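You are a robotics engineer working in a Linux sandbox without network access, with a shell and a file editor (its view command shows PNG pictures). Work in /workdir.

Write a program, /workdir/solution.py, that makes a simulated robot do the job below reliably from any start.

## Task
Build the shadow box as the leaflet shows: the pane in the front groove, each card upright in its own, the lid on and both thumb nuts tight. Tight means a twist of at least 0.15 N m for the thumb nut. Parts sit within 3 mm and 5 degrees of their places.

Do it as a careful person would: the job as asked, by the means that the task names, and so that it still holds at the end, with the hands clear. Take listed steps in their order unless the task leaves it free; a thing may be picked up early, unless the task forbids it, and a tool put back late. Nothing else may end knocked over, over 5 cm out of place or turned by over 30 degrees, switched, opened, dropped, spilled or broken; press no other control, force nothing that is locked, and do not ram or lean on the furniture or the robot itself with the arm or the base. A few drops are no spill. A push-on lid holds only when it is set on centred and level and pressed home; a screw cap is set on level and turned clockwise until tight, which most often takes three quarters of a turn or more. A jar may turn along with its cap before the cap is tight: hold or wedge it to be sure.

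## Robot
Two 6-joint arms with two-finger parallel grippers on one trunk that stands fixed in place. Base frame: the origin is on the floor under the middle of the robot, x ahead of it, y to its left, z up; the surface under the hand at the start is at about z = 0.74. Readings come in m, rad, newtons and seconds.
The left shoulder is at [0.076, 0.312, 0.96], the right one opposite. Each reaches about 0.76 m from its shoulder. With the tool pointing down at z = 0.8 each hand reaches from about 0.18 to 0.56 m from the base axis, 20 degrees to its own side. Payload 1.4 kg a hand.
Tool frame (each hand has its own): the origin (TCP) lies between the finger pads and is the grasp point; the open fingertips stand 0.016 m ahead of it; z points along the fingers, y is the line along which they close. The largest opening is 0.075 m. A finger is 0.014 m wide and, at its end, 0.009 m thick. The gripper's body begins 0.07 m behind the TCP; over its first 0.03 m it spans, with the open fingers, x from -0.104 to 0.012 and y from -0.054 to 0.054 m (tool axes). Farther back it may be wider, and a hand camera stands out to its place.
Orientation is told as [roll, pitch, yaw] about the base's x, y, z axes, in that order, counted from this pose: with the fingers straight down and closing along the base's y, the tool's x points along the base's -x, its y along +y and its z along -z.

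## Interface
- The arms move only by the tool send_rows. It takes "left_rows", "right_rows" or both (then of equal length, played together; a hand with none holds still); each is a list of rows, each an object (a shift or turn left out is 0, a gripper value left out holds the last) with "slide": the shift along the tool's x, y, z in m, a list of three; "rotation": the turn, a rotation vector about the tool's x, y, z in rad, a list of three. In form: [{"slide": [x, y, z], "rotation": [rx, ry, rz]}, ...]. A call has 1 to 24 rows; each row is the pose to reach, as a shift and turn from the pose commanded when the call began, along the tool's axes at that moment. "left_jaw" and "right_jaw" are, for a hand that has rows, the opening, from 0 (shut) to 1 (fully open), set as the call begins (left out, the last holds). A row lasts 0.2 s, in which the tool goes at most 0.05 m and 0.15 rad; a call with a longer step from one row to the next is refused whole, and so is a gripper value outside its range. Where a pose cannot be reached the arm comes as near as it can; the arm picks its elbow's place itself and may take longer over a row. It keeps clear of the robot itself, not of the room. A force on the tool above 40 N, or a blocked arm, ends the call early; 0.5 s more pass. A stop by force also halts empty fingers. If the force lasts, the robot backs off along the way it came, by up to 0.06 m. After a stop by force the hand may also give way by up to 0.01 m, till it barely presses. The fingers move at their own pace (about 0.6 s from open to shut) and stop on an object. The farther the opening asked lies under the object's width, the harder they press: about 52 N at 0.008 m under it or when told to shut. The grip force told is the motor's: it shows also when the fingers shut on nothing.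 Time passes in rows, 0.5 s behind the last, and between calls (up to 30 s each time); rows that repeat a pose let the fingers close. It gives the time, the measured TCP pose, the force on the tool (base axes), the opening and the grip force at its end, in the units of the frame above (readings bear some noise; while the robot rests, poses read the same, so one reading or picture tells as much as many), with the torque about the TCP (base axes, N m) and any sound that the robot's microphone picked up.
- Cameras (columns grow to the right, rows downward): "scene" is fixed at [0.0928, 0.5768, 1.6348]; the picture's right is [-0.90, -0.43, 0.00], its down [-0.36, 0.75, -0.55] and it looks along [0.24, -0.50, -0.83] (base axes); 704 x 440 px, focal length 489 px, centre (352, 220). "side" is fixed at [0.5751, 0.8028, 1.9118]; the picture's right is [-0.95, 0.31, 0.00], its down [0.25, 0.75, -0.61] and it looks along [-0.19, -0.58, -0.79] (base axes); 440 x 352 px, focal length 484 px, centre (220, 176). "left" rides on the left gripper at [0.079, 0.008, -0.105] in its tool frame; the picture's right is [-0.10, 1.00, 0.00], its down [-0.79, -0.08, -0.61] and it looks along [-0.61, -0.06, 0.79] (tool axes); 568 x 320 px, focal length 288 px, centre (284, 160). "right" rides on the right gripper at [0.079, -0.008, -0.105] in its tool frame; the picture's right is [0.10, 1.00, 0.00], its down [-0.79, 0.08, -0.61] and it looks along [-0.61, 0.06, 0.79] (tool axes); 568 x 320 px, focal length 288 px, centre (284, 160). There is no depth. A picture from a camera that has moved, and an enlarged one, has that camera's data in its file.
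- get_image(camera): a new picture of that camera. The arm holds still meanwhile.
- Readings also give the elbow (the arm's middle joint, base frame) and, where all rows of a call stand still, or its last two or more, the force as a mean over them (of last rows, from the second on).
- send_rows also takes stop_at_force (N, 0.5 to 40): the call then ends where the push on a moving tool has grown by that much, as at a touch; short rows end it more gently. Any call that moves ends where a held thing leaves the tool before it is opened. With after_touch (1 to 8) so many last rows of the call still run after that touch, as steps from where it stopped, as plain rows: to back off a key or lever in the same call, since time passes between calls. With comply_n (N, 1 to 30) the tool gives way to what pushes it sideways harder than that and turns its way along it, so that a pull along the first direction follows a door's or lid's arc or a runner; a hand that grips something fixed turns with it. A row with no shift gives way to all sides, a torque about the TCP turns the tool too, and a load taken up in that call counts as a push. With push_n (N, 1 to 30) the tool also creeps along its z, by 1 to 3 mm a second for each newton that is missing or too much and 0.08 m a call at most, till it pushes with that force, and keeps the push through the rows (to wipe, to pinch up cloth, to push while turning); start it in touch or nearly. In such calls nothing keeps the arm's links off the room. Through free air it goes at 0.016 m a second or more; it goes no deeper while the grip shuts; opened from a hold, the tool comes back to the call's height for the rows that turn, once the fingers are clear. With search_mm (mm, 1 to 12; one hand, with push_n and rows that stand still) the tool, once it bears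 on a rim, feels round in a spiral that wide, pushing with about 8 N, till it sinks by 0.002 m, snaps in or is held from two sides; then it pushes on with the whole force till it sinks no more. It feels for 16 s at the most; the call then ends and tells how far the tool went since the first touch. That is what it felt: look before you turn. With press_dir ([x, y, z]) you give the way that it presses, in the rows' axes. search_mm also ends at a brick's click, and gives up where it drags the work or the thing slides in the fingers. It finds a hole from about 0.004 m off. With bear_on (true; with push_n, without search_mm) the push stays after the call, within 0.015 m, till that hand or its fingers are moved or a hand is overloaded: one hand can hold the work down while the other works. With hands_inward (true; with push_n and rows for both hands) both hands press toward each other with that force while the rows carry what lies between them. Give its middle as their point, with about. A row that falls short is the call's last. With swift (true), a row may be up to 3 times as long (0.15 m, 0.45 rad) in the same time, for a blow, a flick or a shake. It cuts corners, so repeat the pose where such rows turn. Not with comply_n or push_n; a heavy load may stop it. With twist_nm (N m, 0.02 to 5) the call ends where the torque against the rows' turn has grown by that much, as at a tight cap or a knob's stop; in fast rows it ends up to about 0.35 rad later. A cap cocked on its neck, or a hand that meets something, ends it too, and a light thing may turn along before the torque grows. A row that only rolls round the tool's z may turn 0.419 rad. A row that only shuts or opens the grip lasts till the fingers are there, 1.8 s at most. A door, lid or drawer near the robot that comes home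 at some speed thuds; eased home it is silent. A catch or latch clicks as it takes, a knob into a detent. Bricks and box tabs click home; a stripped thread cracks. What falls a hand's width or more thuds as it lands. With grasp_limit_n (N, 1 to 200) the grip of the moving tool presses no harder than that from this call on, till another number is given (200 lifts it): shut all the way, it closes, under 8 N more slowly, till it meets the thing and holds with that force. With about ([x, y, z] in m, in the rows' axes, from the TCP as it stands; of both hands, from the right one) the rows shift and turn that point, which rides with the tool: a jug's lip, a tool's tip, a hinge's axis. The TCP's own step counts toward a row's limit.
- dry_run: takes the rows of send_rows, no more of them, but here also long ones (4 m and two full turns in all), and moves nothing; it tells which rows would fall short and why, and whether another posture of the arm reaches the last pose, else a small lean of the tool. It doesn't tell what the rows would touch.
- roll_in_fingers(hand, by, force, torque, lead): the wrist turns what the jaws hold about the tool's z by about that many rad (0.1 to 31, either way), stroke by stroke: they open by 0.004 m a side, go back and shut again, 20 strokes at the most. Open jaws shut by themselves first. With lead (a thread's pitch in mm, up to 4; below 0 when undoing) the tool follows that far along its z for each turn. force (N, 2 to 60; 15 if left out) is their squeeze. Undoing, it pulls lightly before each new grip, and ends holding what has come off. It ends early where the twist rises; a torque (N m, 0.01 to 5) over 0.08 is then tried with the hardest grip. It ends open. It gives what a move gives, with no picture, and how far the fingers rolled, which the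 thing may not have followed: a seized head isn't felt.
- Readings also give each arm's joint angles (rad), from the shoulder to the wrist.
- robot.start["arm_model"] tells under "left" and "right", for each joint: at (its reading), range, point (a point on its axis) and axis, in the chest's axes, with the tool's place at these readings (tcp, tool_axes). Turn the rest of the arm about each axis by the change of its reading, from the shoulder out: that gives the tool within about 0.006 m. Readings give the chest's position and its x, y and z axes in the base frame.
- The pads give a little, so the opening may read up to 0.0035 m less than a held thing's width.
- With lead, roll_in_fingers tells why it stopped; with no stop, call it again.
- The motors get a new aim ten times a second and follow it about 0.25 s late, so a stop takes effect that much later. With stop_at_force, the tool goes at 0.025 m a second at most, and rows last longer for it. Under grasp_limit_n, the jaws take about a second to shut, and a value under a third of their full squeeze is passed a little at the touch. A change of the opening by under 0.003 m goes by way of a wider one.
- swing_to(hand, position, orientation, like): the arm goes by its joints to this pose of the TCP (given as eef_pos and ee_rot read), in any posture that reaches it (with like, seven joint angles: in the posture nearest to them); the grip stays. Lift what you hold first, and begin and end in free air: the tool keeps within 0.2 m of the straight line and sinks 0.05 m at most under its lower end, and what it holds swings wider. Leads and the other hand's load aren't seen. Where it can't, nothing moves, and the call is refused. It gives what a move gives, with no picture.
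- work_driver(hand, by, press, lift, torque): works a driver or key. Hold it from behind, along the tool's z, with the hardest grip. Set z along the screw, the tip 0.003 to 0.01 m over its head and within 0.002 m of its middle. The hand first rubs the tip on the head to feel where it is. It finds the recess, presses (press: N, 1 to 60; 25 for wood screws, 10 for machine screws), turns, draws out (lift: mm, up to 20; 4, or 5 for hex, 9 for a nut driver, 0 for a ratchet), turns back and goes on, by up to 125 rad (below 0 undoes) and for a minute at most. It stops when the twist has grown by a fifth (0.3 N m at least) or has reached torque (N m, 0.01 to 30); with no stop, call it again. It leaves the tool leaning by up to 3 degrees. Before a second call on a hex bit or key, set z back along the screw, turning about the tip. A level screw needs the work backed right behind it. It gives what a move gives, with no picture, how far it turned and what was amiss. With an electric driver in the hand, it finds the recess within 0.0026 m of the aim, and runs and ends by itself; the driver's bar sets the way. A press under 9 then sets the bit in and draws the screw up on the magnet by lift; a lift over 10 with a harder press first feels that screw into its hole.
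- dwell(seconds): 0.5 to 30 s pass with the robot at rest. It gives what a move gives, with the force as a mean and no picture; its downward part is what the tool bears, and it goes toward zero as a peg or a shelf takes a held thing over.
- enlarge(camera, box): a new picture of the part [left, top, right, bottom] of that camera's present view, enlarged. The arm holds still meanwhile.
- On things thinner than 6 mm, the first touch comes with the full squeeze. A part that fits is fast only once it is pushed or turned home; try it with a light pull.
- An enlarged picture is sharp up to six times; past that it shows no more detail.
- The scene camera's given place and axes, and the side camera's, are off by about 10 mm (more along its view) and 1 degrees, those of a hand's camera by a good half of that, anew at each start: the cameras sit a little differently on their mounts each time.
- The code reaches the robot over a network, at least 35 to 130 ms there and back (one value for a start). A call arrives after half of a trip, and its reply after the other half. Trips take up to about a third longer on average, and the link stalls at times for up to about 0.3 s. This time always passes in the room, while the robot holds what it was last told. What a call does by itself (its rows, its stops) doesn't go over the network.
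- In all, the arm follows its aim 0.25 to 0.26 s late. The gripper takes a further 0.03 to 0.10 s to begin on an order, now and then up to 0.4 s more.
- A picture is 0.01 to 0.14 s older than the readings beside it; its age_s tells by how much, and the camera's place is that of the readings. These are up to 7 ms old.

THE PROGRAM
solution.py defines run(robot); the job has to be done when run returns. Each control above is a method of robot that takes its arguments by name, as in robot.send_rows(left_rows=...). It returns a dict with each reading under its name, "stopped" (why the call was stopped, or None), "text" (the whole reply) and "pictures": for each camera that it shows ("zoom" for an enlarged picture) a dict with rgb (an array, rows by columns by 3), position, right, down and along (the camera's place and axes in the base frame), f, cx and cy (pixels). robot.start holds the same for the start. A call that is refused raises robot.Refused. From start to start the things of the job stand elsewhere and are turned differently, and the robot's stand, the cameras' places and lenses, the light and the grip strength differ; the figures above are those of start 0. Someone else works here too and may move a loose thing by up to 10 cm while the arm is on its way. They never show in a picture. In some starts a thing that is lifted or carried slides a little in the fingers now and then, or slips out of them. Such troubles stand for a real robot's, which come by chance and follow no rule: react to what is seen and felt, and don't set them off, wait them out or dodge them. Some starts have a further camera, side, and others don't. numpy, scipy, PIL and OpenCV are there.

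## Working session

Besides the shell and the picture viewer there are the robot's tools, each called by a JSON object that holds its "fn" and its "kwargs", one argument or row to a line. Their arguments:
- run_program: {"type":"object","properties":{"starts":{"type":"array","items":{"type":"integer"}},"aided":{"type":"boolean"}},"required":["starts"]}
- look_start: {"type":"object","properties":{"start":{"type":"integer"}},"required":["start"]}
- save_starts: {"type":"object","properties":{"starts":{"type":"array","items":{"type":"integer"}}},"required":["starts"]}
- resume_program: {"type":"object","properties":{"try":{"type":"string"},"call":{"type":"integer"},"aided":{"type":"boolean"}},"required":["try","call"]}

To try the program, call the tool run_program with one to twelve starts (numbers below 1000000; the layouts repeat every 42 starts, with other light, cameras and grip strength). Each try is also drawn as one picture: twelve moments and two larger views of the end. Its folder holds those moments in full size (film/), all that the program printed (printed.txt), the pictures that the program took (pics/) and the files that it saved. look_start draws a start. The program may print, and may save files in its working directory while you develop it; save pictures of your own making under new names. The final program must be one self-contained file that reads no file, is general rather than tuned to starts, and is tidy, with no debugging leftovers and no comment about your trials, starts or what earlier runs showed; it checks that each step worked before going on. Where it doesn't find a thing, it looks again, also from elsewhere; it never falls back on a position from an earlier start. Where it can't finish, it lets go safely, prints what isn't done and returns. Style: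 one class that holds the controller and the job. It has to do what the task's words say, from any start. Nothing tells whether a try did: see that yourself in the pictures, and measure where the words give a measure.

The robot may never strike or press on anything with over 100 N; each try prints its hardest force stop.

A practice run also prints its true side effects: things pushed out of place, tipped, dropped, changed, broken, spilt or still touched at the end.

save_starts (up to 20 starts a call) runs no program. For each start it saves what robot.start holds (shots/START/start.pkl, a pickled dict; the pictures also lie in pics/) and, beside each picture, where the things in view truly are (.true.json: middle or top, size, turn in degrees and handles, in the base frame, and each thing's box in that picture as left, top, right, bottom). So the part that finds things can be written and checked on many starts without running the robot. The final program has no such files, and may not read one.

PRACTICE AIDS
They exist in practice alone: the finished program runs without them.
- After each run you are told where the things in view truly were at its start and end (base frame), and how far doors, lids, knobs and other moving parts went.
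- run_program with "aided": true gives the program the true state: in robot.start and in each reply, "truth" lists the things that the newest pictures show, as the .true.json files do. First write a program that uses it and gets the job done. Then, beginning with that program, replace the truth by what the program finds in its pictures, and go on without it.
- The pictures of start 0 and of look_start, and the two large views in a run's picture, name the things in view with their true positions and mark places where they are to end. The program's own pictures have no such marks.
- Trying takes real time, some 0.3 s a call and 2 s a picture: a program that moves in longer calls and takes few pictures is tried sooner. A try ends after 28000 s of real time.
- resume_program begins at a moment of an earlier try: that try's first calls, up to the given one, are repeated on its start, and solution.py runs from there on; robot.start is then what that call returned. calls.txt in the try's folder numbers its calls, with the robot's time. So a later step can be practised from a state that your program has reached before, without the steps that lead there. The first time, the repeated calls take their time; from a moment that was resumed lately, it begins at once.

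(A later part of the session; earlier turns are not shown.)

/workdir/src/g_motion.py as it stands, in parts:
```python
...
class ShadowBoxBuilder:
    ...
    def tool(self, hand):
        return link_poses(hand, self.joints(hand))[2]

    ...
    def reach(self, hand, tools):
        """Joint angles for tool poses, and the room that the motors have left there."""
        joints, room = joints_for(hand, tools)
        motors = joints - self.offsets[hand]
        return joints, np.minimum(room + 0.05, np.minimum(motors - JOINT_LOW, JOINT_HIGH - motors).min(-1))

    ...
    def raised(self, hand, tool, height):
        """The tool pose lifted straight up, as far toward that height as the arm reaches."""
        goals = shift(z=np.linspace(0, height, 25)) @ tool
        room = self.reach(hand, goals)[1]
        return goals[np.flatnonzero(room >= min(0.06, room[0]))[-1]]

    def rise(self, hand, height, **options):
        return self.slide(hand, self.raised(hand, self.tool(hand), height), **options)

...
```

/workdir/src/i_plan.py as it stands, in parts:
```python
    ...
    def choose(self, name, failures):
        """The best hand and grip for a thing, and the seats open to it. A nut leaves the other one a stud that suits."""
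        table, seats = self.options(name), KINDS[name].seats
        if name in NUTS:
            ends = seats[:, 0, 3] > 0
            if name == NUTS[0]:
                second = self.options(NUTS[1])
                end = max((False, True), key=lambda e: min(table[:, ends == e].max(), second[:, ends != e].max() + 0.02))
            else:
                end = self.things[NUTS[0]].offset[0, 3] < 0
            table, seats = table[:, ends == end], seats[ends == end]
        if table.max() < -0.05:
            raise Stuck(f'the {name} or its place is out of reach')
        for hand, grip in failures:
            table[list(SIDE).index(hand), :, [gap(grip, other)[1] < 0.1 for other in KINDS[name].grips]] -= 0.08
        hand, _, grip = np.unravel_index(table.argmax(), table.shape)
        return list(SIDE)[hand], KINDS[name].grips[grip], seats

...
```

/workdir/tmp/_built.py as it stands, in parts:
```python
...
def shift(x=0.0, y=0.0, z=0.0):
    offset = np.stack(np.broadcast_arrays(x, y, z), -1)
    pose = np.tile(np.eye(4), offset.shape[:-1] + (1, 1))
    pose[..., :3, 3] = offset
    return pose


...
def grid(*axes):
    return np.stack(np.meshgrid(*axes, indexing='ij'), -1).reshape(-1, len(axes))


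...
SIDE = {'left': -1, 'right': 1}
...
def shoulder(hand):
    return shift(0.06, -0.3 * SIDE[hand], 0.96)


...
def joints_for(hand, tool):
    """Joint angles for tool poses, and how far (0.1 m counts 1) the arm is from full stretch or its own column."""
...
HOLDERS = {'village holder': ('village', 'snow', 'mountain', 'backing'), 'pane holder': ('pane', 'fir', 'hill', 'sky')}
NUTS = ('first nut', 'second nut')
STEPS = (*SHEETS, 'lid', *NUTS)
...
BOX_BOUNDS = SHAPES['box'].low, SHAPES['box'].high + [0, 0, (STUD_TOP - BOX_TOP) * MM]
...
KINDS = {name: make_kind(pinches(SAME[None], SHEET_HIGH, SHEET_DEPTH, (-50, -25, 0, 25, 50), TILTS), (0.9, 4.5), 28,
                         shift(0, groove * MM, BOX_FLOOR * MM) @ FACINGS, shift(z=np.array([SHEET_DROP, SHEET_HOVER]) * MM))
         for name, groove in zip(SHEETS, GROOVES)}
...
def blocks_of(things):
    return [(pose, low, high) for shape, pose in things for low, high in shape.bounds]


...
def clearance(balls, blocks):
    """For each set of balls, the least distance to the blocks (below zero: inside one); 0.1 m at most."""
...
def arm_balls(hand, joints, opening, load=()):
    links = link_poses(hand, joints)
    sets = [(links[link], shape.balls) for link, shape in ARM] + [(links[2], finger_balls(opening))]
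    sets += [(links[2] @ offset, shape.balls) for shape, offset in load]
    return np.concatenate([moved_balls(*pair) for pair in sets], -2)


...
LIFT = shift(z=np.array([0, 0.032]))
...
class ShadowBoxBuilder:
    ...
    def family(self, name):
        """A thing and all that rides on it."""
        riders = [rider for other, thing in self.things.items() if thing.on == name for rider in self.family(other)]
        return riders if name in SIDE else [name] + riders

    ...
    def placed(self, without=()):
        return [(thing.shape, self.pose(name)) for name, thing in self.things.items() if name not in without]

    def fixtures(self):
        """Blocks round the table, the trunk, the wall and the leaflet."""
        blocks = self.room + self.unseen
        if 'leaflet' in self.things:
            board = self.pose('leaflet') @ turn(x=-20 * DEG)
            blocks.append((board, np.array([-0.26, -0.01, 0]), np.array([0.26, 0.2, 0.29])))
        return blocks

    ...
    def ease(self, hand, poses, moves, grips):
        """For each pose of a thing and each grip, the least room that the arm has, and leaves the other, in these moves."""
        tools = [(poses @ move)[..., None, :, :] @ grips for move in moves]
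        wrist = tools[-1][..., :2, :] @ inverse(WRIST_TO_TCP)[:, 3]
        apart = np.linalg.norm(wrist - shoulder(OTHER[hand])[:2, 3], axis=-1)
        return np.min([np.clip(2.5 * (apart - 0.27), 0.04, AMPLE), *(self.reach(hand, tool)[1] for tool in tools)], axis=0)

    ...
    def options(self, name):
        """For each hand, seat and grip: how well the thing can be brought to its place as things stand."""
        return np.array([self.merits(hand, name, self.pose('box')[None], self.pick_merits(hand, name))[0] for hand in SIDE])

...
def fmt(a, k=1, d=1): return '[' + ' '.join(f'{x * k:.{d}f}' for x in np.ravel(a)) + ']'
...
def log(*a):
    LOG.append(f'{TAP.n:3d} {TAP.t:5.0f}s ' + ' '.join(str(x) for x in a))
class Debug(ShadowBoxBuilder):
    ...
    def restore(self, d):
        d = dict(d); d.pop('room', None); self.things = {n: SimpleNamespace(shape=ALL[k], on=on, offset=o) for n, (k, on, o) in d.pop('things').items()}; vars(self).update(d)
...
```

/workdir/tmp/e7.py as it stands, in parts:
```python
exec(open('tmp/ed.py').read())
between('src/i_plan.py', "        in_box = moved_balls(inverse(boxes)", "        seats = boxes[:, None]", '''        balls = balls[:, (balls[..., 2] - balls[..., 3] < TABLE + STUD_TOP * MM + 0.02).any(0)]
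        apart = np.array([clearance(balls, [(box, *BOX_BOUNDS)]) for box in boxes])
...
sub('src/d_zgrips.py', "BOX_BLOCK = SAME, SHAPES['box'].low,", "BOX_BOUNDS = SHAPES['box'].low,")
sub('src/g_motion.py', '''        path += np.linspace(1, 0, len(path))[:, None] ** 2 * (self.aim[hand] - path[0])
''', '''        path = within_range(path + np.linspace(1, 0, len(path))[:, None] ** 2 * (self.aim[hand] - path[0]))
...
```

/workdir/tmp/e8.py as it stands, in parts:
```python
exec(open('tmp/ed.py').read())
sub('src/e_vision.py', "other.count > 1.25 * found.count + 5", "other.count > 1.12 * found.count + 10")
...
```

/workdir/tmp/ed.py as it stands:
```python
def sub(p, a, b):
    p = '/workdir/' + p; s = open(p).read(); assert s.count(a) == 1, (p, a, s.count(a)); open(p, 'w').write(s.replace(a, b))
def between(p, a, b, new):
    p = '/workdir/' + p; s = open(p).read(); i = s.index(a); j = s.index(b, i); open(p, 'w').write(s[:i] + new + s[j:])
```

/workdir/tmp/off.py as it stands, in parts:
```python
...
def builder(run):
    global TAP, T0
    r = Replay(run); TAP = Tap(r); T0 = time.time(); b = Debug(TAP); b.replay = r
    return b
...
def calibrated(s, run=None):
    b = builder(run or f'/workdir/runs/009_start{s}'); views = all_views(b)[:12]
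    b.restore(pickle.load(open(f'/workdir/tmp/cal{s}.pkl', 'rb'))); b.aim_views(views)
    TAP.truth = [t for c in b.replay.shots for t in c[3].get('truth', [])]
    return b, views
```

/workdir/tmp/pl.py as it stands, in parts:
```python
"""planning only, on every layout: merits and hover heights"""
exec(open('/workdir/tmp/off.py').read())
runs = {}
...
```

```bash
cd /workdir && cat > tmp/t1.py <<'E'
exec(open('/workdir/tmp/off.py').read())
def parts(b, hand, name):
    kind, pose = KINDS[name], b.pose(name)
    tools, trunk = pose @ kind.grips, b.room[1:2]
    joints = joints_for(hand, tools)[0]
    balls, as_read = (arm_balls(hand, angles, kind.opening) for angles in (joints, joints - b.offsets[hand]))
    things = blocks_of(b.placed(['leaflet', *b.family('box'), *STEPS[:STEPS.index(name) + 1]]))
    m = np.array([b.ease(hand, pose, LIFT, kind.grips), 20 * clearance(balls, things), 10 * clearance(balls, b.fixtures()[2:]) - 0.04, 8 * clearance(as_read, trunk) + 0.05, 12 * clearance(as_read[:, -48:], trunk) - 0.1, 20 * clearance(balls, [(b.pose('box'), *BOX_BOUNDS)]) + .05])
    tot = b.options(name)[list(SIDE).index(hand)].max(0)
    for g in np.argsort(-tot)[:5]: print('  ', hand, f'tilt {np.degrees(np.arcsin(kind.grips[g][2, 0])):.0f}', fmt(joints[g], 1, 2), fmt(m[:, g], 1, 2), f'{tot[g]:.2f}')
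    g = np.argmax(m.min(0)); print('   best pick', f'tilt {np.degrees(np.arcsin(kind.grips[g][2, 0])):.0f}', fmt(joints[g], 1, 2), fmt(m[:, g], 1, 2), f'{tot[g]:.2f}')
for run, name, hand in (('030_start28', 'first nut', 'left'), ('030_start22', 'second nut', 'right'), ('027_start213', 'backing', 'left'), ('028_start213', 'first nut', 'right')):
    b = builder('/workdir/runs/' + run); ls = [l for l in open(f'/workdir/runs/{run}/log.txt') if 'before ' + name in l or 'survey' in l]
    b.restore(b.replay.states[int(ls[-1].split()[0])]); print(run, name, b.pose(name)[:3, 3], b.pose('box')[:3, 3]); parts(b, hand, name)
E
python tmp/t1.py; grep 'GRASP.*nut' runs/030_start22/log.txt; grep -A12 'GRASP second nut' runs/030_start22/log.txt | cut -c1-150
```

```text
030_start28 first nut [ 0.3527 -0.107   0.7402] [0.4485 0.0026 0.7396]
   left tilt -0 [1.01 1.42 0.38 1.34 1.57 -0.73] [0.03 2.00 0.96 0.85 1.10 0.11] 0.08
   left tilt -0 [1.02 1.02 1.19 0.93 1.57 -2.11] [0.03 2.00 0.96 0.73 1.03 0.02] 0.02
   left tilt -13 [0.95 1.08 1.06 0.84 1.41 -0.78] [0.20 2.00 0.96 0.85 1.10 -0.08] -0.11
   left tilt 13 [1.10 0.95 1.41 0.69 1.78 -2.05] [0.04 2.00 0.96 0.57 0.88 0.11] -0.17
   left tilt 13 [1.12 1.08 1.14 0.90 1.80 -1.68] [0.04 2.00 0.96 0.52 0.77 -0.11] -0.17
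   best pick tilt 13 [1.10 0.95 1.41 0.69 1.78 -2.05] [0.04 2.00 0.96 0.57 0.88 0.11] -0.17
030_start22 second nut [ 0.1715 -0.2708  0.7434] [ 0.3646 -0.1071  0.7424]
   right tilt 23 [0.16 0.49 2.44 0.61 1.53 0.09] [0.21 0.63 0.96 0.08 0.12 0.42] -0.01
   right tilt 23 [-0.01 0.48 2.47 0.58 1.47 0.26] [0.25 0.68 0.96 0.08 0.08 1.31] -0.01
   right tilt 13 [0.18 0.31 2.60 0.46 1.55 0.11] [-0.03 0.87 0.96 -0.00 0.13 0.62] -1.00
   right tilt -0 [0.21 0.06 2.81 0.27 1.57 0.14] [-0.29 1.33 0.96 -0.07 0.07 0.81] -1.00
   right tilt -0 [0.38 -0.38 3.12 0.41 1.57 -2.83] [-0.79 2.00 0.96 -0.42 -0.81 1.46] -1.00
   best pick tilt 23 [0.16 0.49 2.44 0.61 1.53 0.09] [0.21 0.63 0.96 0.08 0.12 0.42] -0.01
027_start213 backing [0.5844 0.0976 0.7458] [ 0.5588 -0.1371  0.74  ]
   left tilt -42 [0.12 1.09 0.77 1.11 0.84 -1.32] [0.15 0.28 0.96 0.85 1.10 2.05] -0.64
   left tilt -42 [0.16 1.11 0.74 1.09 0.85 -1.26] [0.13 0.26 0.96 0.85 1.10 2.05] -0.76
   left tilt -42 [0.21 1.14 0.68 1.07 0.86 -1.20] [0.10 0.26 0.96 0.85 1.10 2.05] -0.91
   left tilt -10 [0.30 1.32 0.24 1.51 1.40 -1.19] [-0.26 0.03 0.96 0.85 1.10 2.05] -1.00
   left tilt -42 [0.42 1.39 0.24 1.91 2.19 2.19] [-0.83 0.05 0.96 0.85 1.10 1.77] -1.00
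   best pick tilt -42 [0.12 1.09 0.77 1.11 0.84 -1.32] [0.15 0.28 0.96 0.85 1.10 2.05] -0.64
028_start213 first nut [ 0.3504 -0.2877  0.7408] [ 0.5584 -0.1374  0.74  ]
   right tilt -0 [0.04 0.56 2.06 0.52 1.57 -0.00] [0.25 0.11 0.96 0.73 1.10 1.06] 0.10
   right tilt -0 [0.09 0.56 2.07 0.51 1.57 -0.31] [0.25 0.11 0.96 0.78 1.10 0.90] 0.10
   right tilt -0 [0.16 0.51 2.15 0.48 1.57 -0.93] [0.25 0.39 0.96 0.85 1.10 0.92] 0.10
   right tilt -0 [0.13 0.54 2.10 0.50 1.57 -0.61] [0.25 0.27 0.96 0.85 1.10 1.07] 0.10
   right tilt -0 [-0.10 0.40 2.35 0.39 1.57 1.95] [0.07 0.33 0.96 0.81 1.09 1.23] 0.10
   best pick tilt -13 [0.04 0.40 2.33 0.19 1.57 -0.00] [0.25 0.34 0.96 0.51 1.10 1.32] 0.07
327   640s GRASP first nut right [-0 -0 20] tilt -0
452   936s GRASP second nut right [6 0 18] tilt 23
476   982s GRASP second nut right [6 -2 18] tilt 23
452   936s GRASP second nut right [6 0 18] tilt 23
453   946s     travel r [0.178 -0.270 0.817] left [0.1 -2.0 -0.9] room 0.21 free 2 w 44.2
454   946s   find second nut [454] share 0.00 n 0 [0.0 -0.0 0.0][0.0 0.0 0.0] 0.0s
454   946s   find second nut [454] share 0.00 n 0 [-8.0 0.5 -0.0][0.0 0.0 0.0] 0.2s
454   946s   find second nut [454] share 0.00 n 0 [-4.0 0.3 -3.4][0.1 -0.1 -0.0] 0.1s
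454   946s   find second nut [454] share 0.00 n 0 [-4.0 0.3 -3.4][0.1 -0.1 -0.0] 0.0s
454   946s   SEEK second nut False
454   946s HUNT second nut
455   950s     travel l [0.200 0.200 1.000] left [-2.1 -1.0 -0.1] room 0.02 free 100 w 74.7
458   954s     travel r [0.200 -0.200 1.000] left [-1.0 -2.0 3.5] room 0.09 free 100 w 75.2
460   955s   find second nut [457, 460] share 0.90 n 20 [-3.1 1.1 -3.4][0.1 -0.1 -0.8] 0.8s
460   955s   find second nut [457] share 0.00 n 0 [-3.1 1.1 -3.4][0.1 -0.1 -0.8] 0.0s
460   955s   find second nut [460] share 0.90 n 20 [-3.2 1.1 -3.3][0.1 -0.1 -0.8] 0.1s
--
476   982s GRASP second nut right [6 -2 18] tilt 23
477   986s     travel r [0.175 -0.271 0.812] left [-5.4 1.3 -1.0] room 0.22 free 1 w 44.1
478   986s   find second nut [478] share 0.00 n 0 [0.0 -0.0 0.0][0.0 0.0 0.0] 0.0s
478   986s   find second nut [478] share 0.00 n 0 [-4.0 0.4 0.0][0.0 0.0 0.0] 0.1s
478   986s   find second nut [478] share 0.00 n 0 [-4.0 0.4 1.5][-0.0 0.0 -0.0] 0.1s
478   986s   find second nut [478] share 0.00 n 0 [-4.0 0.4 1.5][-0.0 0.0 -0.0] 0.0s
478   986s   SEEK second nut False
478   986s HUNT second nut
479   989s     travel l [0.200 0.200 1.000] left [-1.1 -2.3 -0.4] room 0.02 free 100 w 74.7
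482   995s     travel r [0.200 -0.200 1.000] left [-1.6 -0.3 0.9] room 0.09 free 100 w 74.9
484   996s   find second nut [481, 484] share 0.87 n 22 [0.5 -0.4 1.6][-0.0 0.0 -0.4] 0.5s
484   996s   find second nut [481] share 0.00 n 0 [0.5 -0.4 1.6][-0.0 0.0 -0.4] 0.0s
484   996s   find second nut [484] share 0.87 n 22 [0.5 -0.4 1.7][-0.0 0.0 -0.4] 0.1s
```

```bash
cd /workdir && python - <<'E'
exec(open('tmp/ed.py').read())
between('src/g_motion.py', '        """The tool pose lifted straight up', '    def rise(', '''        """The tool pose lifted as far toward that height as the arm reaches; at full stretch it leans toward the shoulder."""
        inward = shoulder(hand)[:2, 3] - tool[:2, 3]
        slant, up = grid((0, 0.08, 0.16), np.linspace(0, height, 25)).T
        goals = shift(*np.outer(inward / np.linalg.norm(inward), slant * up), up) @ tool
        room = self.reach(hand, goals)[1]
        return goals[np.argmax(np.where(room >= min(0.08, room[0]), up - 0.1 * slant, -1))]

''')
sub('src/i_plan.py', "if table.max() < -0.05:", "if table.max() < -0.15:")
E
(OMP_NUM_THREADS=1 python tmp/pl.py 0 > tmp/p0.txt & OMP_NUM_THREADS=1 python tmp/pl.py 1 > tmp/p1.txt; wait); cat tmp/p0.txt tmp/p1.txt | sort -n | grep '!\|STUCK'; ./mk.sh
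```

```text
3 <v> <b> <b> l0/-42 r14/-30!46 l10/-30 r23/-10 l15/-30 r23/-20 l19/-30 r23/-20 r25/-0 r3/23 r9/-0 13s
6 <b> l14/-30 r17/-10!39 l20/-30 r24/12 l22/-20 r21/12 l22/-20 r20/-30 r16/-10 r23/-0 r15/-0 7s
17 <b> l13/-0!32 r21/-20 l24/-10 r23/-10 l19/-10 r24/-10 r16/-42 r24/-10 l13/-0 r25/-0 r22/13 18s
```

{"fn": "run_program", "kwargs": {
  "starts": [25,29,63,64,70,255,264,269,258,68,66,266],
  "aided": true
}}

```text
start 25: the program ran to its end; ended at 1056 s after 576 calls; force stops 0; side effects: none; picture: runs/034_start25/film.png
truly, at the start (base frame, m): box frame middle [0.447, -0.1, 0.808], turned 135.0 degrees; front pane middle [0.334, -0.329, 0.796], turned -73.0 degrees; snow card middle [0.424, 0.153, 0.796], turned -101.0 degrees; fir card middle [0.38, -0.315, 0.796], turned -73.0 degrees; village card middle [0.377, 0.162, 0.796], turned -101.0 degrees; hill card middle [0.425, -0.3, 0.796], turned -73.0 degrees; mountain card middle [0.471, 0.144, 0.796], turned -101.0 degrees; sky card middle [0.471, -0.286, 0.796], turned -73.0 degrees; backing card middle [0.518, 0.135, 0.796], turned -101.0 degrees; frame lid middle [0.249, 0.093, 0.753], turned -95.0 degrees; thumb nut middle [0.196, -0.3, 0.747], turned -81.0 degrees; thumb nut middle [0.269, -0.337, 0.747], turned 107.0 degrees; ribbon reel middle [0.285, 0.455, 0.749], turned -80.0 degrees; card holder middle [0.402, -0.308, 0.754], turned -73.0 degrees; red mailer right inner wall middle [0.293, 0.585, 0.741], turned to -0.0 degrees (shut 90.0, open 0.0); red mailer right wall top middle [0.293, 0.615, 0.741], turned to -0.0 degrees (shut 90.0, open 0.0)
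truly, at the end (base frame, m): box frame middle [0.397, -0.132, 0.808], turned -179.0 degrees; front pane middle [0.395, -0.091, 0.808], turned 1.0 degrees; snow card middle [0.397, -0.102, 0.808], turned -179.0 degrees; fir card middle [0.396, -0.114, 0.808], turned 1.0 degrees; village card middle [0.397, -0.126, 0.808], turned -179.0 degrees; hill card middle [0.397, -0.138, 0.808], turned -179.0 degrees; mountain card middle [0.397, -0.151, 0.808], turned -179.0 degrees; sky card middle [0.398, -0.162, 0.808], turned -179.0 degrees; backing card middle [0.398, -0.174, 0.808], turned -179.0 degrees; frame lid middle [0.397, -0.133, 0.872], turned -179.0 degrees; thumb nut middle [0.317, -0.134, 0.874], turned -150.0 degrees; thumb nut middle [0.477, -0.131, 0.874], turned -82.0 degrees; card holder middle [0.45, 0.149, 0.754], turned -100.0 degrees; ribbon reel middle [0.285, 0.455, 0.749], turned -80.0 degrees; card holder middle [0.403, -0.307, 0.754], turned -72.0 degrees
truly, parts that move: red mailer right inner wall turns from 90 (shut) to 0 (open) degrees: -0 at the start, -0 to -0 on the way, -0 at the end; red mailer right wall top turns from 90 (shut) to 0 (open) degrees: -0 at the start, -0 to -0 on the way, -0 at the end

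start 29: the program ran to its end; ended at 1175 s after 609 calls; force stops 0; side effects: none; picture: runs/034_start29/film.png
truly, at the start (base frame, m): box frame middle [0.451, -0.053, 0.808], turned 95.0 degrees; front pane middle [0.381, -0.276, 0.796], turned -74.0 degrees; snow card middle [0.484, 0.155, 0.796], turned -103.0 degrees; fir card middle [0.427, -0.263, 0.796], turned -74.0 degrees; village card middle [0.437, 0.166, 0.796], turned -103.0 degrees; hill card middle [0.473, -0.25, 0.796], turned -74.0 degrees; mountain card middle [0.53, 0.144, 0.796], turned -103.0 degrees; sky card middle [0.519, -0.236, 0.796], turned -74.0 degrees; backing card middle [0.577, 0.133, 0.796], turned -103.0 degrees; frame lid middle [0.317, 0.212, 0.753], turned -97.0 degrees; thumb nut middle [0.277, -0.192, 0.747], turned 8.0 degrees; thumb nut middle [0.263, -0.241, 0.747], turned 152.0 degrees; ribbon reel middle [0.335, 0.505, 0.749], turned -80.0 degrees; red mailer right inner wall middle [0.343, 0.635, 0.741], turned to -0.0 degrees (shut 90.0, open 0.0); red mailer right wall top middle [0.343, 0.665, 0.741], turned to -0.0 degrees (shut 90.0, open 0.0); card holder middle [0.45, -0.256, 0.754], turned -74.0 degrees
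truly, at the end (base frame, m): box frame middle [0.349, -0.061, 0.808], turned 91.0 degrees; front pane middle [0.391, -0.06, 0.808], turned 91.0 degrees; snow card middle [0.379, -0.061, 0.808], turned -89.0 degrees; fir card middle [0.367, -0.059, 0.808], turned 91.0 degrees; village card middle [0.355, -0.061, 0.808], turned -89.0 degrees; hill card middle [0.343, -0.06, 0.808], turned 91.0 degrees; mountain card middle [0.331, -0.06, 0.808], turned -89.0 degrees; sky card middle [0.319, -0.06, 0.808], turned 91.0 degrees; backing card middle [0.307, -0.062, 0.808], turned -89.0 degrees; frame lid middle [0.349, -0.06, 0.872], turned -89.0 degrees; thumb nut middle [0.348, 0.019, 0.874], turned 148.0 degrees; thumb nut middle [0.351, -0.141, 0.874], turned -63.0 degrees; ribbon reel middle [0.335, 0.505, 0.749], turned -80.0 degrees; card holder middle [0.486, 0.166, 0.754], turned -83.0 degrees; red mailer right inner wall middle [0.343, 0.635, 0.741], turned to -0.0 degrees (shut 90.0, open 0.0); red mailer right wall top middle [0.343, 0.665, 0.741], turned to -0.0 degrees (shut 90.0, open 0.0)
truly, parts that move: red mailer right inner wall turns from 90 (shut) to 0 (open) degrees: -0 at the start, -0 to -0 on the way, -0 at the end; red mailer right wall top turns from 90 (shut) to 0 (open) degrees: -0 at the start, -0 to -0 on the way, -0 at the end

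start 63: the program ran to its end; ended at 1149 s after 618 calls; force stops 0; side effects: none; picture: runs/034_start63/film.png
truly, at the start (base frame, m): box frame middle [0.413, -0.077, 0.808], turned 146.0 degrees; front pane middle [0.368, -0.265, 0.796], turned -88.0 degrees; snow card middle [0.409, 0.133, 0.796], turned -83.0 degrees; fir card middle [0.416, -0.263, 0.796], turned -88.0 degrees; village card middle [0.361, 0.127, 0.796], turned -83.0 degrees; hill card middle [0.463, -0.262, 0.796], turned -88.0 degrees; mountain card middle [0.456, 0.139, 0.796], turned -83.0 degrees; sky card middle [0.511, -0.26, 0.796], turned -88.0 degrees; backing card middle [0.504, 0.145, 0.796], turned -83.0 degrees; frame lid middle [0.255, 0.15, 0.753], turned -84.0 degrees; thumb nut middle [0.225, -0.138, 0.747], turned 24.0 degrees; thumb nut middle [0.279, -0.347, 0.747], turned 127.0 degrees; ribbon reel middle [0.285, 0.505, 0.749], turned -80.0 degrees; card holder middle [0.439, -0.262, 0.754], turned -88.0 degrees; red mailer right inner wall middle [0.293, 0.635, 0.741], turned to -0.0 degrees (shut 90.0, open 0.0); red mailer right wall top middle [0.293, 0.665, 0.741], turned to -0.0 degrees (shut 90.0, open 0.0)
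truly, at the end (base frame, m): box frame middle [0.35, -0.067, 0.808], turned -28.0 degrees; front pane middle [0.33, -0.104, 0.808], turned -29.0 degrees; snow card middle [0.335, -0.094, 0.808], turned 151.0 degrees; fir card middle [0.342, -0.083, 0.808], turned 151.0 degrees; village card middle [0.347, -0.073, 0.808], turned 152.0 degrees; hill card middle [0.353, -0.062, 0.808], turned 151.0 degrees; mountain card middle [0.359, -0.052, 0.808], turned -29.0 degrees; sky card middle [0.365, -0.041, 0.808], turned -28.0 degrees; backing card middle [0.37, -0.031, 0.808], turned -28.0 degrees; frame lid middle [0.35, -0.067, 0.872], turned -28.0 degrees; thumb nut middle [0.421, -0.106, 0.874], turned 151.0 degrees; thumb nut middle [0.28, -0.029, 0.874], turned 50.0 degrees; card holder middle [0.43, 0.136, 0.754], turned -83.0 degrees
truly, parts that move: red mailer right inner wall turns from 90 (shut) to 0 (open) degrees: -0 at the start, -0 to -0 on the way, -0 at the end; red mailer right wall top turns from 90 (shut) to 0 (open) degrees: -0 at the start, -0 to -0 on the way, -0 at the end

start 64: the program ran to its end; ended at 1157 s after 742 calls; force stops 0; side effects: none; picture: runs/034_start64/film.png
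truly, at the start (base frame, m): box frame middle [0.413, -0.096, 0.808], turned 102.0 degrees; front pane middle [0.358, -0.313, 0.796], turned -101.0 degrees; snow card middle [0.415, 0.121, 0.796], turned -69.0 degrees; fir card middle [0.405, -0.322, 0.796], turned -101.0 degrees; village card middle [0.37, 0.103, 0.796], turned -69.0 degrees; hill card middle [0.452, -0.331, 0.796], turned -101.0 degrees; mountain card middle [0.46, 0.138, 0.796], turned -69.0 degrees; sky card middle [0.499, -0.34, 0.796], turned -101.0 degrees; backing card middle [0.504, 0.155, 0.796], turned -69.0 degrees; frame lid middle [0.249, 0.122, 0.753], turned -99.0 degrees; thumb nut middle [0.243, -0.312, 0.747], turned 83.0 degrees; thumb nut middle [0.184, -0.269, 0.747], turned 97.0 degrees; ribbon reel middle [0.285, 0.455, 0.749], turned -80.0 degrees; red mailer right inner wall middle [0.293, 0.585, 0.741], turned to -0.0 degrees (shut 90.0, open 0.0); red mailer right wall top middle [0.293, 0.615, 0.741], turned to -0.0 degrees (shut 90.0, open 0.0); card holder middle [0.428, -0.327, 0.754], turned -101.0 degrees
truly, at the end (base frame, m): box frame middle [0.375, -0.1, 0.808], turned 79.0 degrees; front pane middle [0.416, -0.108, 0.808], turned 79.0 degrees; snow card middle [0.404, -0.105, 0.808], turned -101.0 degrees; fir card middle [0.392, -0.103, 0.808], turned 79.0 degrees; village card middle [0.381, -0.101, 0.808], turned -101.0 degrees; hill card middle [0.369, -0.098, 0.808], turned 79.0 degrees; mountain card middle [0.357, -0.097, 0.808], turned -101.0 degrees; sky card middle [0.345, -0.094, 0.808], turned 79.0 degrees; backing card middle [0.333, -0.093, 0.808], turned -101.0 degrees; frame lid middle [0.376, -0.101, 0.872], turned -101.0 degrees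; thumb nut middle [0.39, -0.022, 0.874], turned 96.0 degrees; thumb nut middle [0.198, -0.264, 0.747], turned 99.0 degrees; card holder middle [0.428, -0.327, 0.754], turned -101.0 degrees; card holder middle [0.436, 0.128, 0.754], turned -69.0 degrees; ribbon reel middle [0.285, 0.455, 0.749], turned -80.0 degrees
truly, parts that move: red mailer right inner wall turns from 90 (shut) to 0 (open) degrees: -0 at the start, -0 to -0 on the way, -0 at the end; red mailer right wall top turns from 90 (shut) to 0 (open) degrees: -0 at the start, -0 to -0 on the way, -0 at the end
Stopped: the second nut does not go into its place. Not done: second nut.

start 70: the program ran to its end; ended at 1286 s after 685 calls; force stops 0; side effects: none; picture: runs/034_start70/film.png
truly, at the start (base frame, m): box frame middle [0.506, -0.072, 0.808], turned -17.0 degrees; front pane middle [0.436, -0.348, 0.796], turned -73.0 degrees; snow card middle [0.5, 0.193, 0.796], turned -73.0 degrees; fir card middle [0.482, -0.334, 0.796], turned -73.0 degrees; village card middle [0.454, 0.179, 0.796], turned -73.0 degrees; hill card middle [0.528, -0.321, 0.796], turned -73.0 degrees; mountain card middle [0.546, 0.206, 0.796], turned -73.0 degrees; sky card middle [0.574, -0.307, 0.796], turned -73.0 degrees; backing card middle [0.592, 0.22, 0.796], turned -73.0 degrees; frame lid middle [0.33, 0.155, 0.753], turned -93.0 degrees; thumb nut middle [0.361, -0.109, 0.747], turned 122.0 degrees; thumb nut middle [0.309, -0.325, 0.747], turned 54.0 degrees; ribbon reel middle [0.385, 0.505, 0.749], turned -80.0 degrees; red mailer right inner wall middle [0.393, 0.635, 0.741], turned to -0.0 degrees (shut 90.0, open 0.0); red mailer right wall top middle [0.393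, 0.665, 0.741], turned to -0.0 degrees (shut 90.0, open 0.0); red mailer right front ear middle [0.315, 0.705, 0.741], turned to -0.0 degrees (shut 90.0, open 0.0)
truly, at the end (base frame, m): box frame middle [0.457, 0.005, 0.808], turned -90.0 degrees; front pane middle [0.415, 0.005, 0.808], turned 91.0 degrees; snow card middle [0.427, 0.004, 0.808], turned -90.0 degrees; fir card middle [0.439, 0.004, 0.808], turned 90.0 degrees; village card middle [0.451, 0.005, 0.808], turned -90.0 degrees; hill card middle [0.463, 0.005, 0.808], turned 91.0 degrees; mountain card middle [0.475, 0.005, 0.808], turned -89.0 degrees; sky card middle [0.487, 0.006, 0.808], turned 90.0 degrees; backing card middle [0.499, 0.005, 0.808], turned -89.0 degrees; frame lid middle [0.457, 0.004, 0.872], turned -89.0 degrees; thumb nut middle [0.456, 0.085, 0.874], turned 135.0 degrees; thumb nut middle [0.457, -0.075, 0.874], turned 137.0 degrees; card holder middle [0.524, 0.199, 0.754], turned -73.0 degrees; ribbon reel middle [0.385, 0.505, 0.749], turned -80.0 degrees
truly, parts that move: red mailer right inner wall turns from 90 (shut) to 0 (open) degrees: -0 at the start, -0 to -0 on the way, -0 at the end; red mailer right wall top turns from 90 (shut) to 0 (open) degrees: -0 at the start, -0 to -0 on the way, -0 at the end; red mailer right front ear turns from 90 (shut) to 0 (open) degrees: -0 at the start, -0 to -0 on the way, -0 at the end

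start 255: the program ran to its end; ended at 1285 s after 693 calls; force stops 0; side effects: none; picture: runs/034_start255/film.png
truly, at the start (base frame, m): box frame middle [0.556, -0.142, 0.808], turned -8.0 degrees; front pane middle [0.412, -0.344, 0.796], turned -106.0 degrees; snow card middle [0.488, 0.087, 0.796], turned -86.0 degrees; fir card middle [0.458, -0.357, 0.796], turned -106.0 degrees; village card middle [0.44, 0.083, 0.796], turned -86.0 degrees; hill card middle [0.504, -0.371, 0.796], turned -106.0 degrees; mountain card middle [0.536, 0.09, 0.796], turned -86.0 degrees; sky card middle [0.55, -0.384, 0.796], turned -106.0 degrees; backing card middle [0.584, 0.093, 0.796], turned -86.0 degrees; frame lid middle [0.339, 0.089, 0.753], turned -91.0 degrees; thumb nut middle [0.372, -0.177, 0.747], turned 91.0 degrees; thumb nut middle [0.35, -0.292, 0.747], turned 100.0 degrees; ribbon reel middle [0.385, 0.455, 0.749], turned -80.0 degrees; red mailer right inner wall middle [0.393, 0.585, 0.741], turned to -0.0 degrees (shut 90.0, open 0.0); red mailer right wall top middle [0.393, 0.615, 0.741], turned to -0.0 degrees (shut 90.0, open 0.0); red mailer right front ear middle [0.315, 0.655, 0.741], turned to -0.0 degrees (shut 90.0, open 0.0)
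truly, at the end (base frame, m): box frame middle [0.349, -0.083, 0.808], turned 0.0 degrees; front pane middle [0.348, -0.125, 0.808], turned 0.0 degrees; snow card middle [0.35, -0.113, 0.808], turned 0.0 degrees; fir card middle [0.348, -0.101, 0.808], turned 0.0 degrees; village card middle [0.349, -0.089, 0.808], turned 180.0 degrees; hill card middle [0.349, -0.077, 0.808], turned 0.0 degrees; mountain card middle [0.35, -0.065, 0.808], turned 0.0 degrees; sky card middle [0.35, -0.053, 0.808], turned -180.0 degrees; backing card middle [0.349, -0.041, 0.808], turned 0.0 degrees; frame lid middle [0.35, -0.083, 0.872], turned 0.0 degrees; thumb nut middle [0.269, -0.083, 0.874], turned -137.0 degrees; thumb nut middle [0.429, -0.083, 0.874], turned 39.0 degrees; card holder middle [0.501, 0.09, 0.754], turned -63.0 degrees; ribbon reel middle [0.385, 0.455, 0.749], turned -80.0 degrees
truly, parts that move: red mailer right inner wall turns from 90 (shut) to 0 (open) degrees: -0 at the start, -0 to -0 on the way, -0 at the end; red mailer right wall top turns from 90 (shut) to 0 (open) degrees: -0 at the start, -0 to -0 on the way, -0 at the end; red mailer right front ear turns from 90 (shut) to 0 (open) degrees: -0 at the start, -0 to -0 on the way, -0 at the end

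start 264: the program ran to its end; ended at 1117 s after 596 calls; force stops 0; side effects: none; picture: runs/034_start264/film.png
truly, at the start (base frame, m): box frame middle [0.318, -0.064, 0.808], turned -8.0 degrees; front pane middle [0.317, -0.261, 0.796], turned -92.0 degrees; snow card middle [0.406, 0.118, 0.796], turned -115.0 degrees; fir card middle [0.365, -0.262, 0.796], turned -92.0 degrees; village card middle [0.362, 0.138, 0.796], turned -115.0 degrees; hill card middle [0.413, -0.264, 0.796], turned -92.0 degrees; mountain card middle [0.449, 0.098, 0.796], turned -115.0 degrees; sky card middle [0.461, -0.265, 0.796], turned -92.0 degrees; backing card middle [0.493, 0.078, 0.796], turned -115.0 degrees; frame lid middle [0.239, 0.22, 0.753], turned -91.0 degrees; thumb nut middle [0.183, -0.187, 0.747], turned 84.0 degrees; thumb nut middle [0.255, -0.252, 0.747], turned 119.0 degrees; card holder middle [0.428, 0.108, 0.754], turned -115.0 degrees; card holder middle [0.389, -0.263, 0.754], turned -92.0 degrees; shadow box leaflet middle [0.701, -0.132, 0.873], turned -96.0 degrees
truly, at the end (base frame, m): box frame middle [0.26, -0.031, 0.808], turned -80.0 degrees; front pane middle [0.218, -0.038, 0.808], turned -80.0 degrees; snow card middle [0.23, -0.036, 0.808], turned -80.0 degrees; fir card middle [0.242, -0.035, 0.808], turned -80.0 degrees; village card middle [0.254, -0.033, 0.808], turned -80.0 degrees; hill card middle [0.266, -0.031, 0.808], turned -80.0 degrees; mountain card middle [0.277, -0.029, 0.808], turned -80.0 degrees; sky card middle [0.29, -0.026, 0.808], turned -80.0 degrees; backing card middle [0.301, -0.025, 0.808], turned -80.0 degrees; frame lid middle [0.259, -0.031, 0.872], turned 100.0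 degrees; thumb nut middle [0.274, -0.11, 0.874], turned 19.0 degrees; thumb nut middle [0.245, 0.047, 0.874], turned -44.0 degrees; card holder middle [0.426, 0.109, 0.754], turned -115.0 degrees; card holder middle [0.389, -0.263, 0.754], turned -92.0 degrees; ribbon reel middle [0.285, 0.555, 0.749], turned -80.0 degrees

start 269: the program ran to its end; ended at 676 s after 400 calls; force stops 0; side effects: none; picture: runs/034_start269/film.png
truly, at the start (base frame, m): box frame middle [0.315, -0.08, 0.808], turned -15.0 degrees; front pane middle [0.397, -0.25, 0.796], turned -97.0 degrees; snow card middle [0.458, 0.183, 0.796], turned -112.0 degrees; fir card middle [0.444, -0.256, 0.796], turned -97.0 degrees; village card middle [0.413, 0.201, 0.796], turned -112.0 degrees; hill card middle [0.492, -0.262, 0.796], turned -97.0 degrees; mountain card middle [0.502, 0.165, 0.796], turned -112.0 degrees; sky card middle [0.54, -0.268, 0.796], turned -97.0 degrees; backing card middle [0.547, 0.147, 0.796], turned -112.0 degrees; frame lid middle [0.259, 0.195, 0.753], turned -66.0 degrees; thumb nut middle [0.26, -0.188, 0.747], turned -169.0 degrees; thumb nut middle [0.23, -0.326, 0.747], turned 127.0 degrees; ribbon reel middle [0.285, 0.505, 0.749], turned -80.0 degrees; red mailer right inner wall middle [0.293, 0.635, 0.741], turned to -0.0 degrees (shut 90.0, open 0.0); red mailer right wall top middle [0.293, 0.665, 0.741], turned to -0.0 degrees (shut 90.0, open 0.0); red mailer right outer wall middle [0.293, 0.696, 0.741], turned to -0.0 degrees (shut 90.0, open 0.0)
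truly, at the end (base frame, m): box frame middle [0.291, -0.018, 0.808], turned 14.0 degrees; front pane middle [0.3, -0.058, 0.808], turned 14.0 degrees; snow card middle [0.298, -0.047, 0.808], turned -166.0 degrees; fir card middle [0.296, -0.035, 0.808], turned 14.0 degrees; village card middle [0.293, -0.024, 0.808], turned 14.0 degrees; hill card middle [0.289, -0.012, 0.808], turned 14.0 degrees; mountain card middle [0.285, 0.0, 0.808], turned 14.0 degrees; sky card middle [0.284, 0.012, 0.808], turned -166.0 degrees; backing card middle [0.281, 0.023, 0.808], turned -166.0 degrees; frame lid middle [0.29, -0.018, 0.872], turned -166.0 degrees; thumb nut middle [0.26, -0.188, 0.747], turned -169.0 degrees; thumb nut middle [0.231, -0.326, 0.747], turned 126.0 degrees; card holder middle [0.468, -0.259, 0.754], turned -97.0 degrees; card holder middle [0.48, 0.174, 0.754], turned -110.0 degrees; ribbon reel middle [0.285, 0.505, 0.749], turned -80.0 degrees
truly, parts that move: red mailer right inner wall turns from 90 (shut) to 0 (open) degrees: -0 at the start, -0 to -0 on the way, -0 at the end; red mailer right wall top turns from 90 (shut) to 0 (open) degrees: -0 at the start, -0 to -0 on the way, -0 at the end; red mailer right outer wall turns from 90 (shut) to 0 (open) degrees: -0 at the start, -0 to -0 on the way, -0 at the end
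Stopped: the first nut does not go into its place. Not done: first nut, second nut.

start 258: the program ran to its end; ended at 871 s after 489 calls; force stops 0; side effects: none; picture: runs/034_start258/film.png
truly, at the start (base frame, m): box frame middle [0.373, -0.029, 0.808], turned -172.0 degrees; front pane middle [0.402, -0.25, 0.796], turned -82.0 degrees; snow card middle [0.521, 0.164, 0.796], turned -55.0 degrees; fir card middle [0.449, -0.243, 0.796], turned -82.0 degrees; village card middle [0.482, 0.136, 0.796], turned -55.0 degrees; hill card middle [0.497, -0.236, 0.796], turned -82.0 degrees; mountain card middle [0.561, 0.191, 0.796], turned -55.0 degrees; sky card middle [0.544, -0.23, 0.796], turned -82.0 degrees; backing card middle [0.6, 0.219, 0.796], turned -55.0 degrees; frame lid middle [0.318, 0.153, 0.753], turned -93.0 degrees; thumb nut middle [0.284, -0.17, 0.747], turned 110.0 degrees; thumb nut middle [0.338, -0.199, 0.747], turned 77.0 degrees; ribbon reel middle [0.335, 0.505, 0.749], turned -80.0 degrees; card holder middle [0.473, -0.24, 0.754], turned -82.0 degrees; red mailer right inner wall middle [0.343, 0.635, 0.741], turned to -0.0 degrees (shut 90.0, open 0.0); red mailer right wall top middle [0.343, 0.665, 0.741], turned to -0.0 degrees (shut 90.0, open 0.0)
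truly, at the end (base frame, m): box frame middle [0.373, -0.041, 0.808], turned 150.0 degrees; front pane middle [0.394, -0.004, 0.808], turned 150.0 degrees; snow card middle [0.388, -0.015, 0.808], turned -30.0 degrees; fir card middle [0.382, -0.025, 0.808], turned 150.0 degrees; village card middle [0.376, -0.035, 0.808], turned -30.0 degrees; hill card middle [0.371, -0.047, 0.808], turned 150.0 degrees; mountain card middle [0.365, -0.057, 0.808], turned -30.0 degrees; sky card middle [0.358, -0.067, 0.808], turned -30.0 degrees; backing card middle [0.352, -0.077, 0.808], turned -30.0 degrees; frame lid middle [0.374, -0.041, 0.872], turned -30.0 degrees; thumb nut middle [0.304, -0.001, 0.874], turned -118.0 degrees; card holder middle [0.472, -0.24, 0.754], turned -82.0 degrees; shadow box leaflet middle [0.695, -0.157, 0.873], turned -89.0 degrees
truly, parts that move: red mailer right inner wall turns from 90 (shut) to 0 (open) degrees: -0 at the start, -0 to -0 on the way, -0 at the end; red mailer right wall top turns from 90 (shut) to 0 (open) degrees: -0 at the start, -0 to -0 on the way, -0 at the end
Stopped: the second nut or its place is out of reach. Not done: second nut.

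start 68: the program ran to its end; ended at 1181 s after 633 calls; force stops 0; side effects: none; picture: runs/034_start68/film.png
truly, at the start (base frame, m): box frame middle [0.507, -0.014, 0.808], turned 23.0 degrees; front pane middle [0.457, -0.29, 0.796], turned -62.0 degrees; snow card middle [0.501, 0.218, 0.796], turned -71.0 degrees; fir card middle [0.5, -0.268, 0.796], turned -62.0 degrees; village card middle [0.455, 0.202, 0.796], turned -71.0 degrees; hill card middle [0.542, -0.246, 0.796], turned -62.0 degrees; mountain card middle [0.546, 0.233, 0.796], turned -71.0 degrees; sky card middle [0.585, -0.223, 0.796], turned -62.0 degrees; backing card middle [0.591, 0.249, 0.796], turned -71.0 degrees; frame lid middle [0.324, 0.125, 0.753], turned -87.0 degrees; thumb nut middle [0.289, -0.061, 0.747], turned 126.0 degrees; thumb nut middle [0.306, -0.278, 0.747], turned -10.0 degrees; ribbon reel middle [0.385, 0.555, 0.749], turned -80.0 degrees; red mailer right inner wall middle [0.393, 0.685, 0.741], turned to -0.0 degrees (shut 90.0, open 0.0); red mailer right wall top middle [0.393, 0.715, 0.741], turned to -0.0 degrees (shut 90.0, open 0.0); red mailer right front ear middle [0.315, 0.754, 0.741], turned to -0.0 degrees (shut 90.0, open 0.0)
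truly, at the end (base frame, m): box frame middle [0.411, -0.059, 0.808], turned -95.0 degrees; front pane middle [0.369, -0.056, 0.808], turned 85.0 degrees; snow card middle [0.381, -0.058, 0.808], turned -95.0 degrees; fir card middle [0.394, -0.059, 0.808], turned 85.0 degrees; village card middle [0.406, -0.059, 0.808], turned -94.0 degrees; hill card middle [0.417, -0.061, 0.808], turned 85.0 degrees; mountain card middle [0.429, -0.061, 0.808], turned -95.0 degrees; sky card middle [0.441, -0.063, 0.808], turned 85.0 degrees; backing card middle [0.453, -0.064, 0.808], turned -95.0 degrees; frame lid middle [0.411, -0.06, 0.872], turned -95.0 degrees; thumb nut middle [0.418, 0.02, 0.874], turned 104.0 degrees; thumb nut middle [0.405, -0.139, 0.874], turned 52.0 degrees; card holder middle [0.498, -0.266, 0.754], turned -64.0 degrees
truly, parts that move: red mailer right inner wall turns from 90 (shut) to 0 (open) degrees: -0 at the start, -0 to -0 on the way, -0 at the end; red mailer right wall top turns from 90 (shut) to 0 (open) degrees: -0 at the start, -0 to -0 on the way, -0 at the end; red mailer right front ear turns from 90 (shut) to 0 (open) degrees: -0 at the start, -0 to -0 on the way, -0 at the end

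start 66: the program ran to its end; ended at 1061 s after 558 calls; force stops 0; side effects: none; picture: runs/034_start66/film.png
truly, at the start (base frame, m): box frame middle [0.407, -0.109, 0.808], turned 138.0 degrees; front pane middle [0.368, -0.31, 0.796], turned -101.0 degrees; snow card middle [0.448, 0.133, 0.796], turned -84.0 degrees; fir card middle [0.415, -0.319, 0.796], turned -101.0 degrees; village card middle [0.401, 0.128, 0.796], turned -84.0 degrees; hill card middle [0.462, -0.328, 0.796], turned -101.0 degrees; mountain card middle [0.496, 0.138, 0.796], turned -84.0 degrees; sky card middle [0.509, -0.337, 0.796], turned -101.0 degrees; backing card middle [0.544, 0.142, 0.796], turned -84.0 degrees; frame lid middle [0.275, 0.141, 0.753], turned -95.0 degrees; thumb nut middle [0.261, -0.306, 0.747], turned -33.0 degrees; thumb nut middle [0.31, -0.359, 0.747], turned 83.0 degrees; ribbon reel middle [0.335, 0.455, 0.749], turned -80.0 degrees; red mailer right inner wall middle [0.343, 0.585, 0.741], turned to -0.0 degrees (shut 90.0, open 0.0); red mailer right wall top middle [0.343, 0.615, 0.741], turned to -0.0 degrees (shut 90.0, open 0.0); card holder middle [0.439, -0.324, 0.754], turned -101.0 degrees
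truly, at the end (base frame, m): box frame middle [0.408, -0.108, 0.808], turned 138.0 degrees; front pane middle [0.435, -0.077, 0.808], turned 138.0 degrees; snow card middle [0.428, -0.087, 0.808], turned -42.0 degrees; fir card middle [0.419, -0.095, 0.808], turned 138.0 degrees; village card middle [0.411, -0.104, 0.808], turned -42.0 degrees; hill card middle [0.404, -0.114, 0.808], turned 138.0 degrees; mountain card middle [0.396, -0.122, 0.808], turned -42.0 degrees; sky card middle [0.388, -0.131, 0.808], turned 138.0 degrees; backing card middle [0.38, -0.14, 0.808], turned -42.0 degrees; frame lid middle [0.408, -0.108, 0.872], turned -42.0 degrees; thumb nut middle [0.348, -0.055, 0.874], turned -115.0 degrees; thumb nut middle [0.467, -0.162, 0.874], turned 113.0 degrees; card holder middle [0.472, 0.135, 0.754], turned -84.0 degrees; ribbon reel middle [0.335, 0.455, 0.749], turned -80.0 degrees
truly, parts that move: red mailer right inner wall turns from 90 (shut) to 0 (open) degrees: -0 at the start, -0 to -0 on the way, -0 at the end; red mailer right wall top turns from 90 (shut) to 0 (open) degrees: -0 at the start, -0 to -0 on the way, -0 at the end

start 266: the program ran to its end; ended at 1257 s after 720 calls; force stops 1, the hardest at 40 N; side effects: none; picture: runs/034_start266/film.png
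truly, at the start (base frame, m): box frame middle [0.307, -0.121, 0.808], turned -174.0 degrees; front pane middle [0.326, -0.322, 0.796], turned -75.0 degrees; snow card middle [0.401, 0.145, 0.796], turned -64.0 degrees; fir card middle [0.372, -0.309, 0.796], turned -75.0 degrees; village card middle [0.358, 0.125, 0.796], turned -64.0 degrees; hill card middle [0.418, -0.297, 0.796], turned -75.0 degrees; mountain card middle [0.444, 0.166, 0.796], turned -64.0 degrees; sky card middle [0.465, -0.285, 0.796], turned -75.0 degrees; backing card middle [0.488, 0.187, 0.796], turned -64.0 degrees; frame lid middle [0.239, 0.156, 0.753], turned -88.0 degrees; thumb nut middle [0.188, -0.315, 0.747], turned -5.0 degrees; thumb nut middle [0.24, -0.353, 0.747], turned 78.0 degrees; ribbon reel middle [0.285, 0.455, 0.749], turned -80.0 degrees; red mailer right inner wall middle [0.293, 0.585, 0.741], turned to -0.0 degrees (shut 90.0, open 0.0); red mailer right wall top middle [0.293, 0.615, 0.741], turned to -0.0 degrees (shut 90.0, open 0.0); card holder middle [0.395, -0.303, 0.754], turned -75.0 degrees
truly, at the end (base frame, m): box frame middle [0.359, -0.056, 0.808], turned 146.0 degrees; front pane middle [0.383, -0.021, 0.808], turned -34.0 degrees; snow card middle [0.375, -0.031, 0.808], turned -34.0 degrees; fir card middle [0.368, -0.04, 0.808], turned -34.0 degrees; village card middle [0.362, -0.05, 0.808], turned -34.0 degrees; hill card middle [0.356, -0.061, 0.808], turned -34.0 degrees; mountain card middle [0.349, -0.07, 0.808], turned -34.0 degrees; sky card middle [0.342, -0.081, 0.808], turned -34.0 degrees; backing card middle [0.335, -0.09, 0.808], turned -34.0 degrees; frame lid middle [0.357, -0.056, 0.872], turned -34.0 degrees; thumb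 nut middle [0.292, -0.011, 0.874], turned -55.0 degrees; thumb nut middle [0.425, -0.101, 0.874], turned -61.0 degrees; card holder middle [0.393, -0.304, 0.754], turned -75.0 degrees; card holder middle [0.421, 0.155, 0.754], turned -64.0 degrees; ribbon reel middle [0.285, 0.455, 0.749], turned -80.0 degrees
truly, parts that move: red mailer right inner wall turns from 90 (shut) to 0 (open) degrees: -0 at the start, -0 to -0 on the way, -0 at the end; red mailer right wall top turns from 90 (shut) to 0 (open) degrees: -0 at the start, -0 to -0 on the way, -0 at the end
Stopped: the second nut was not found again. Not done: second nut.
```

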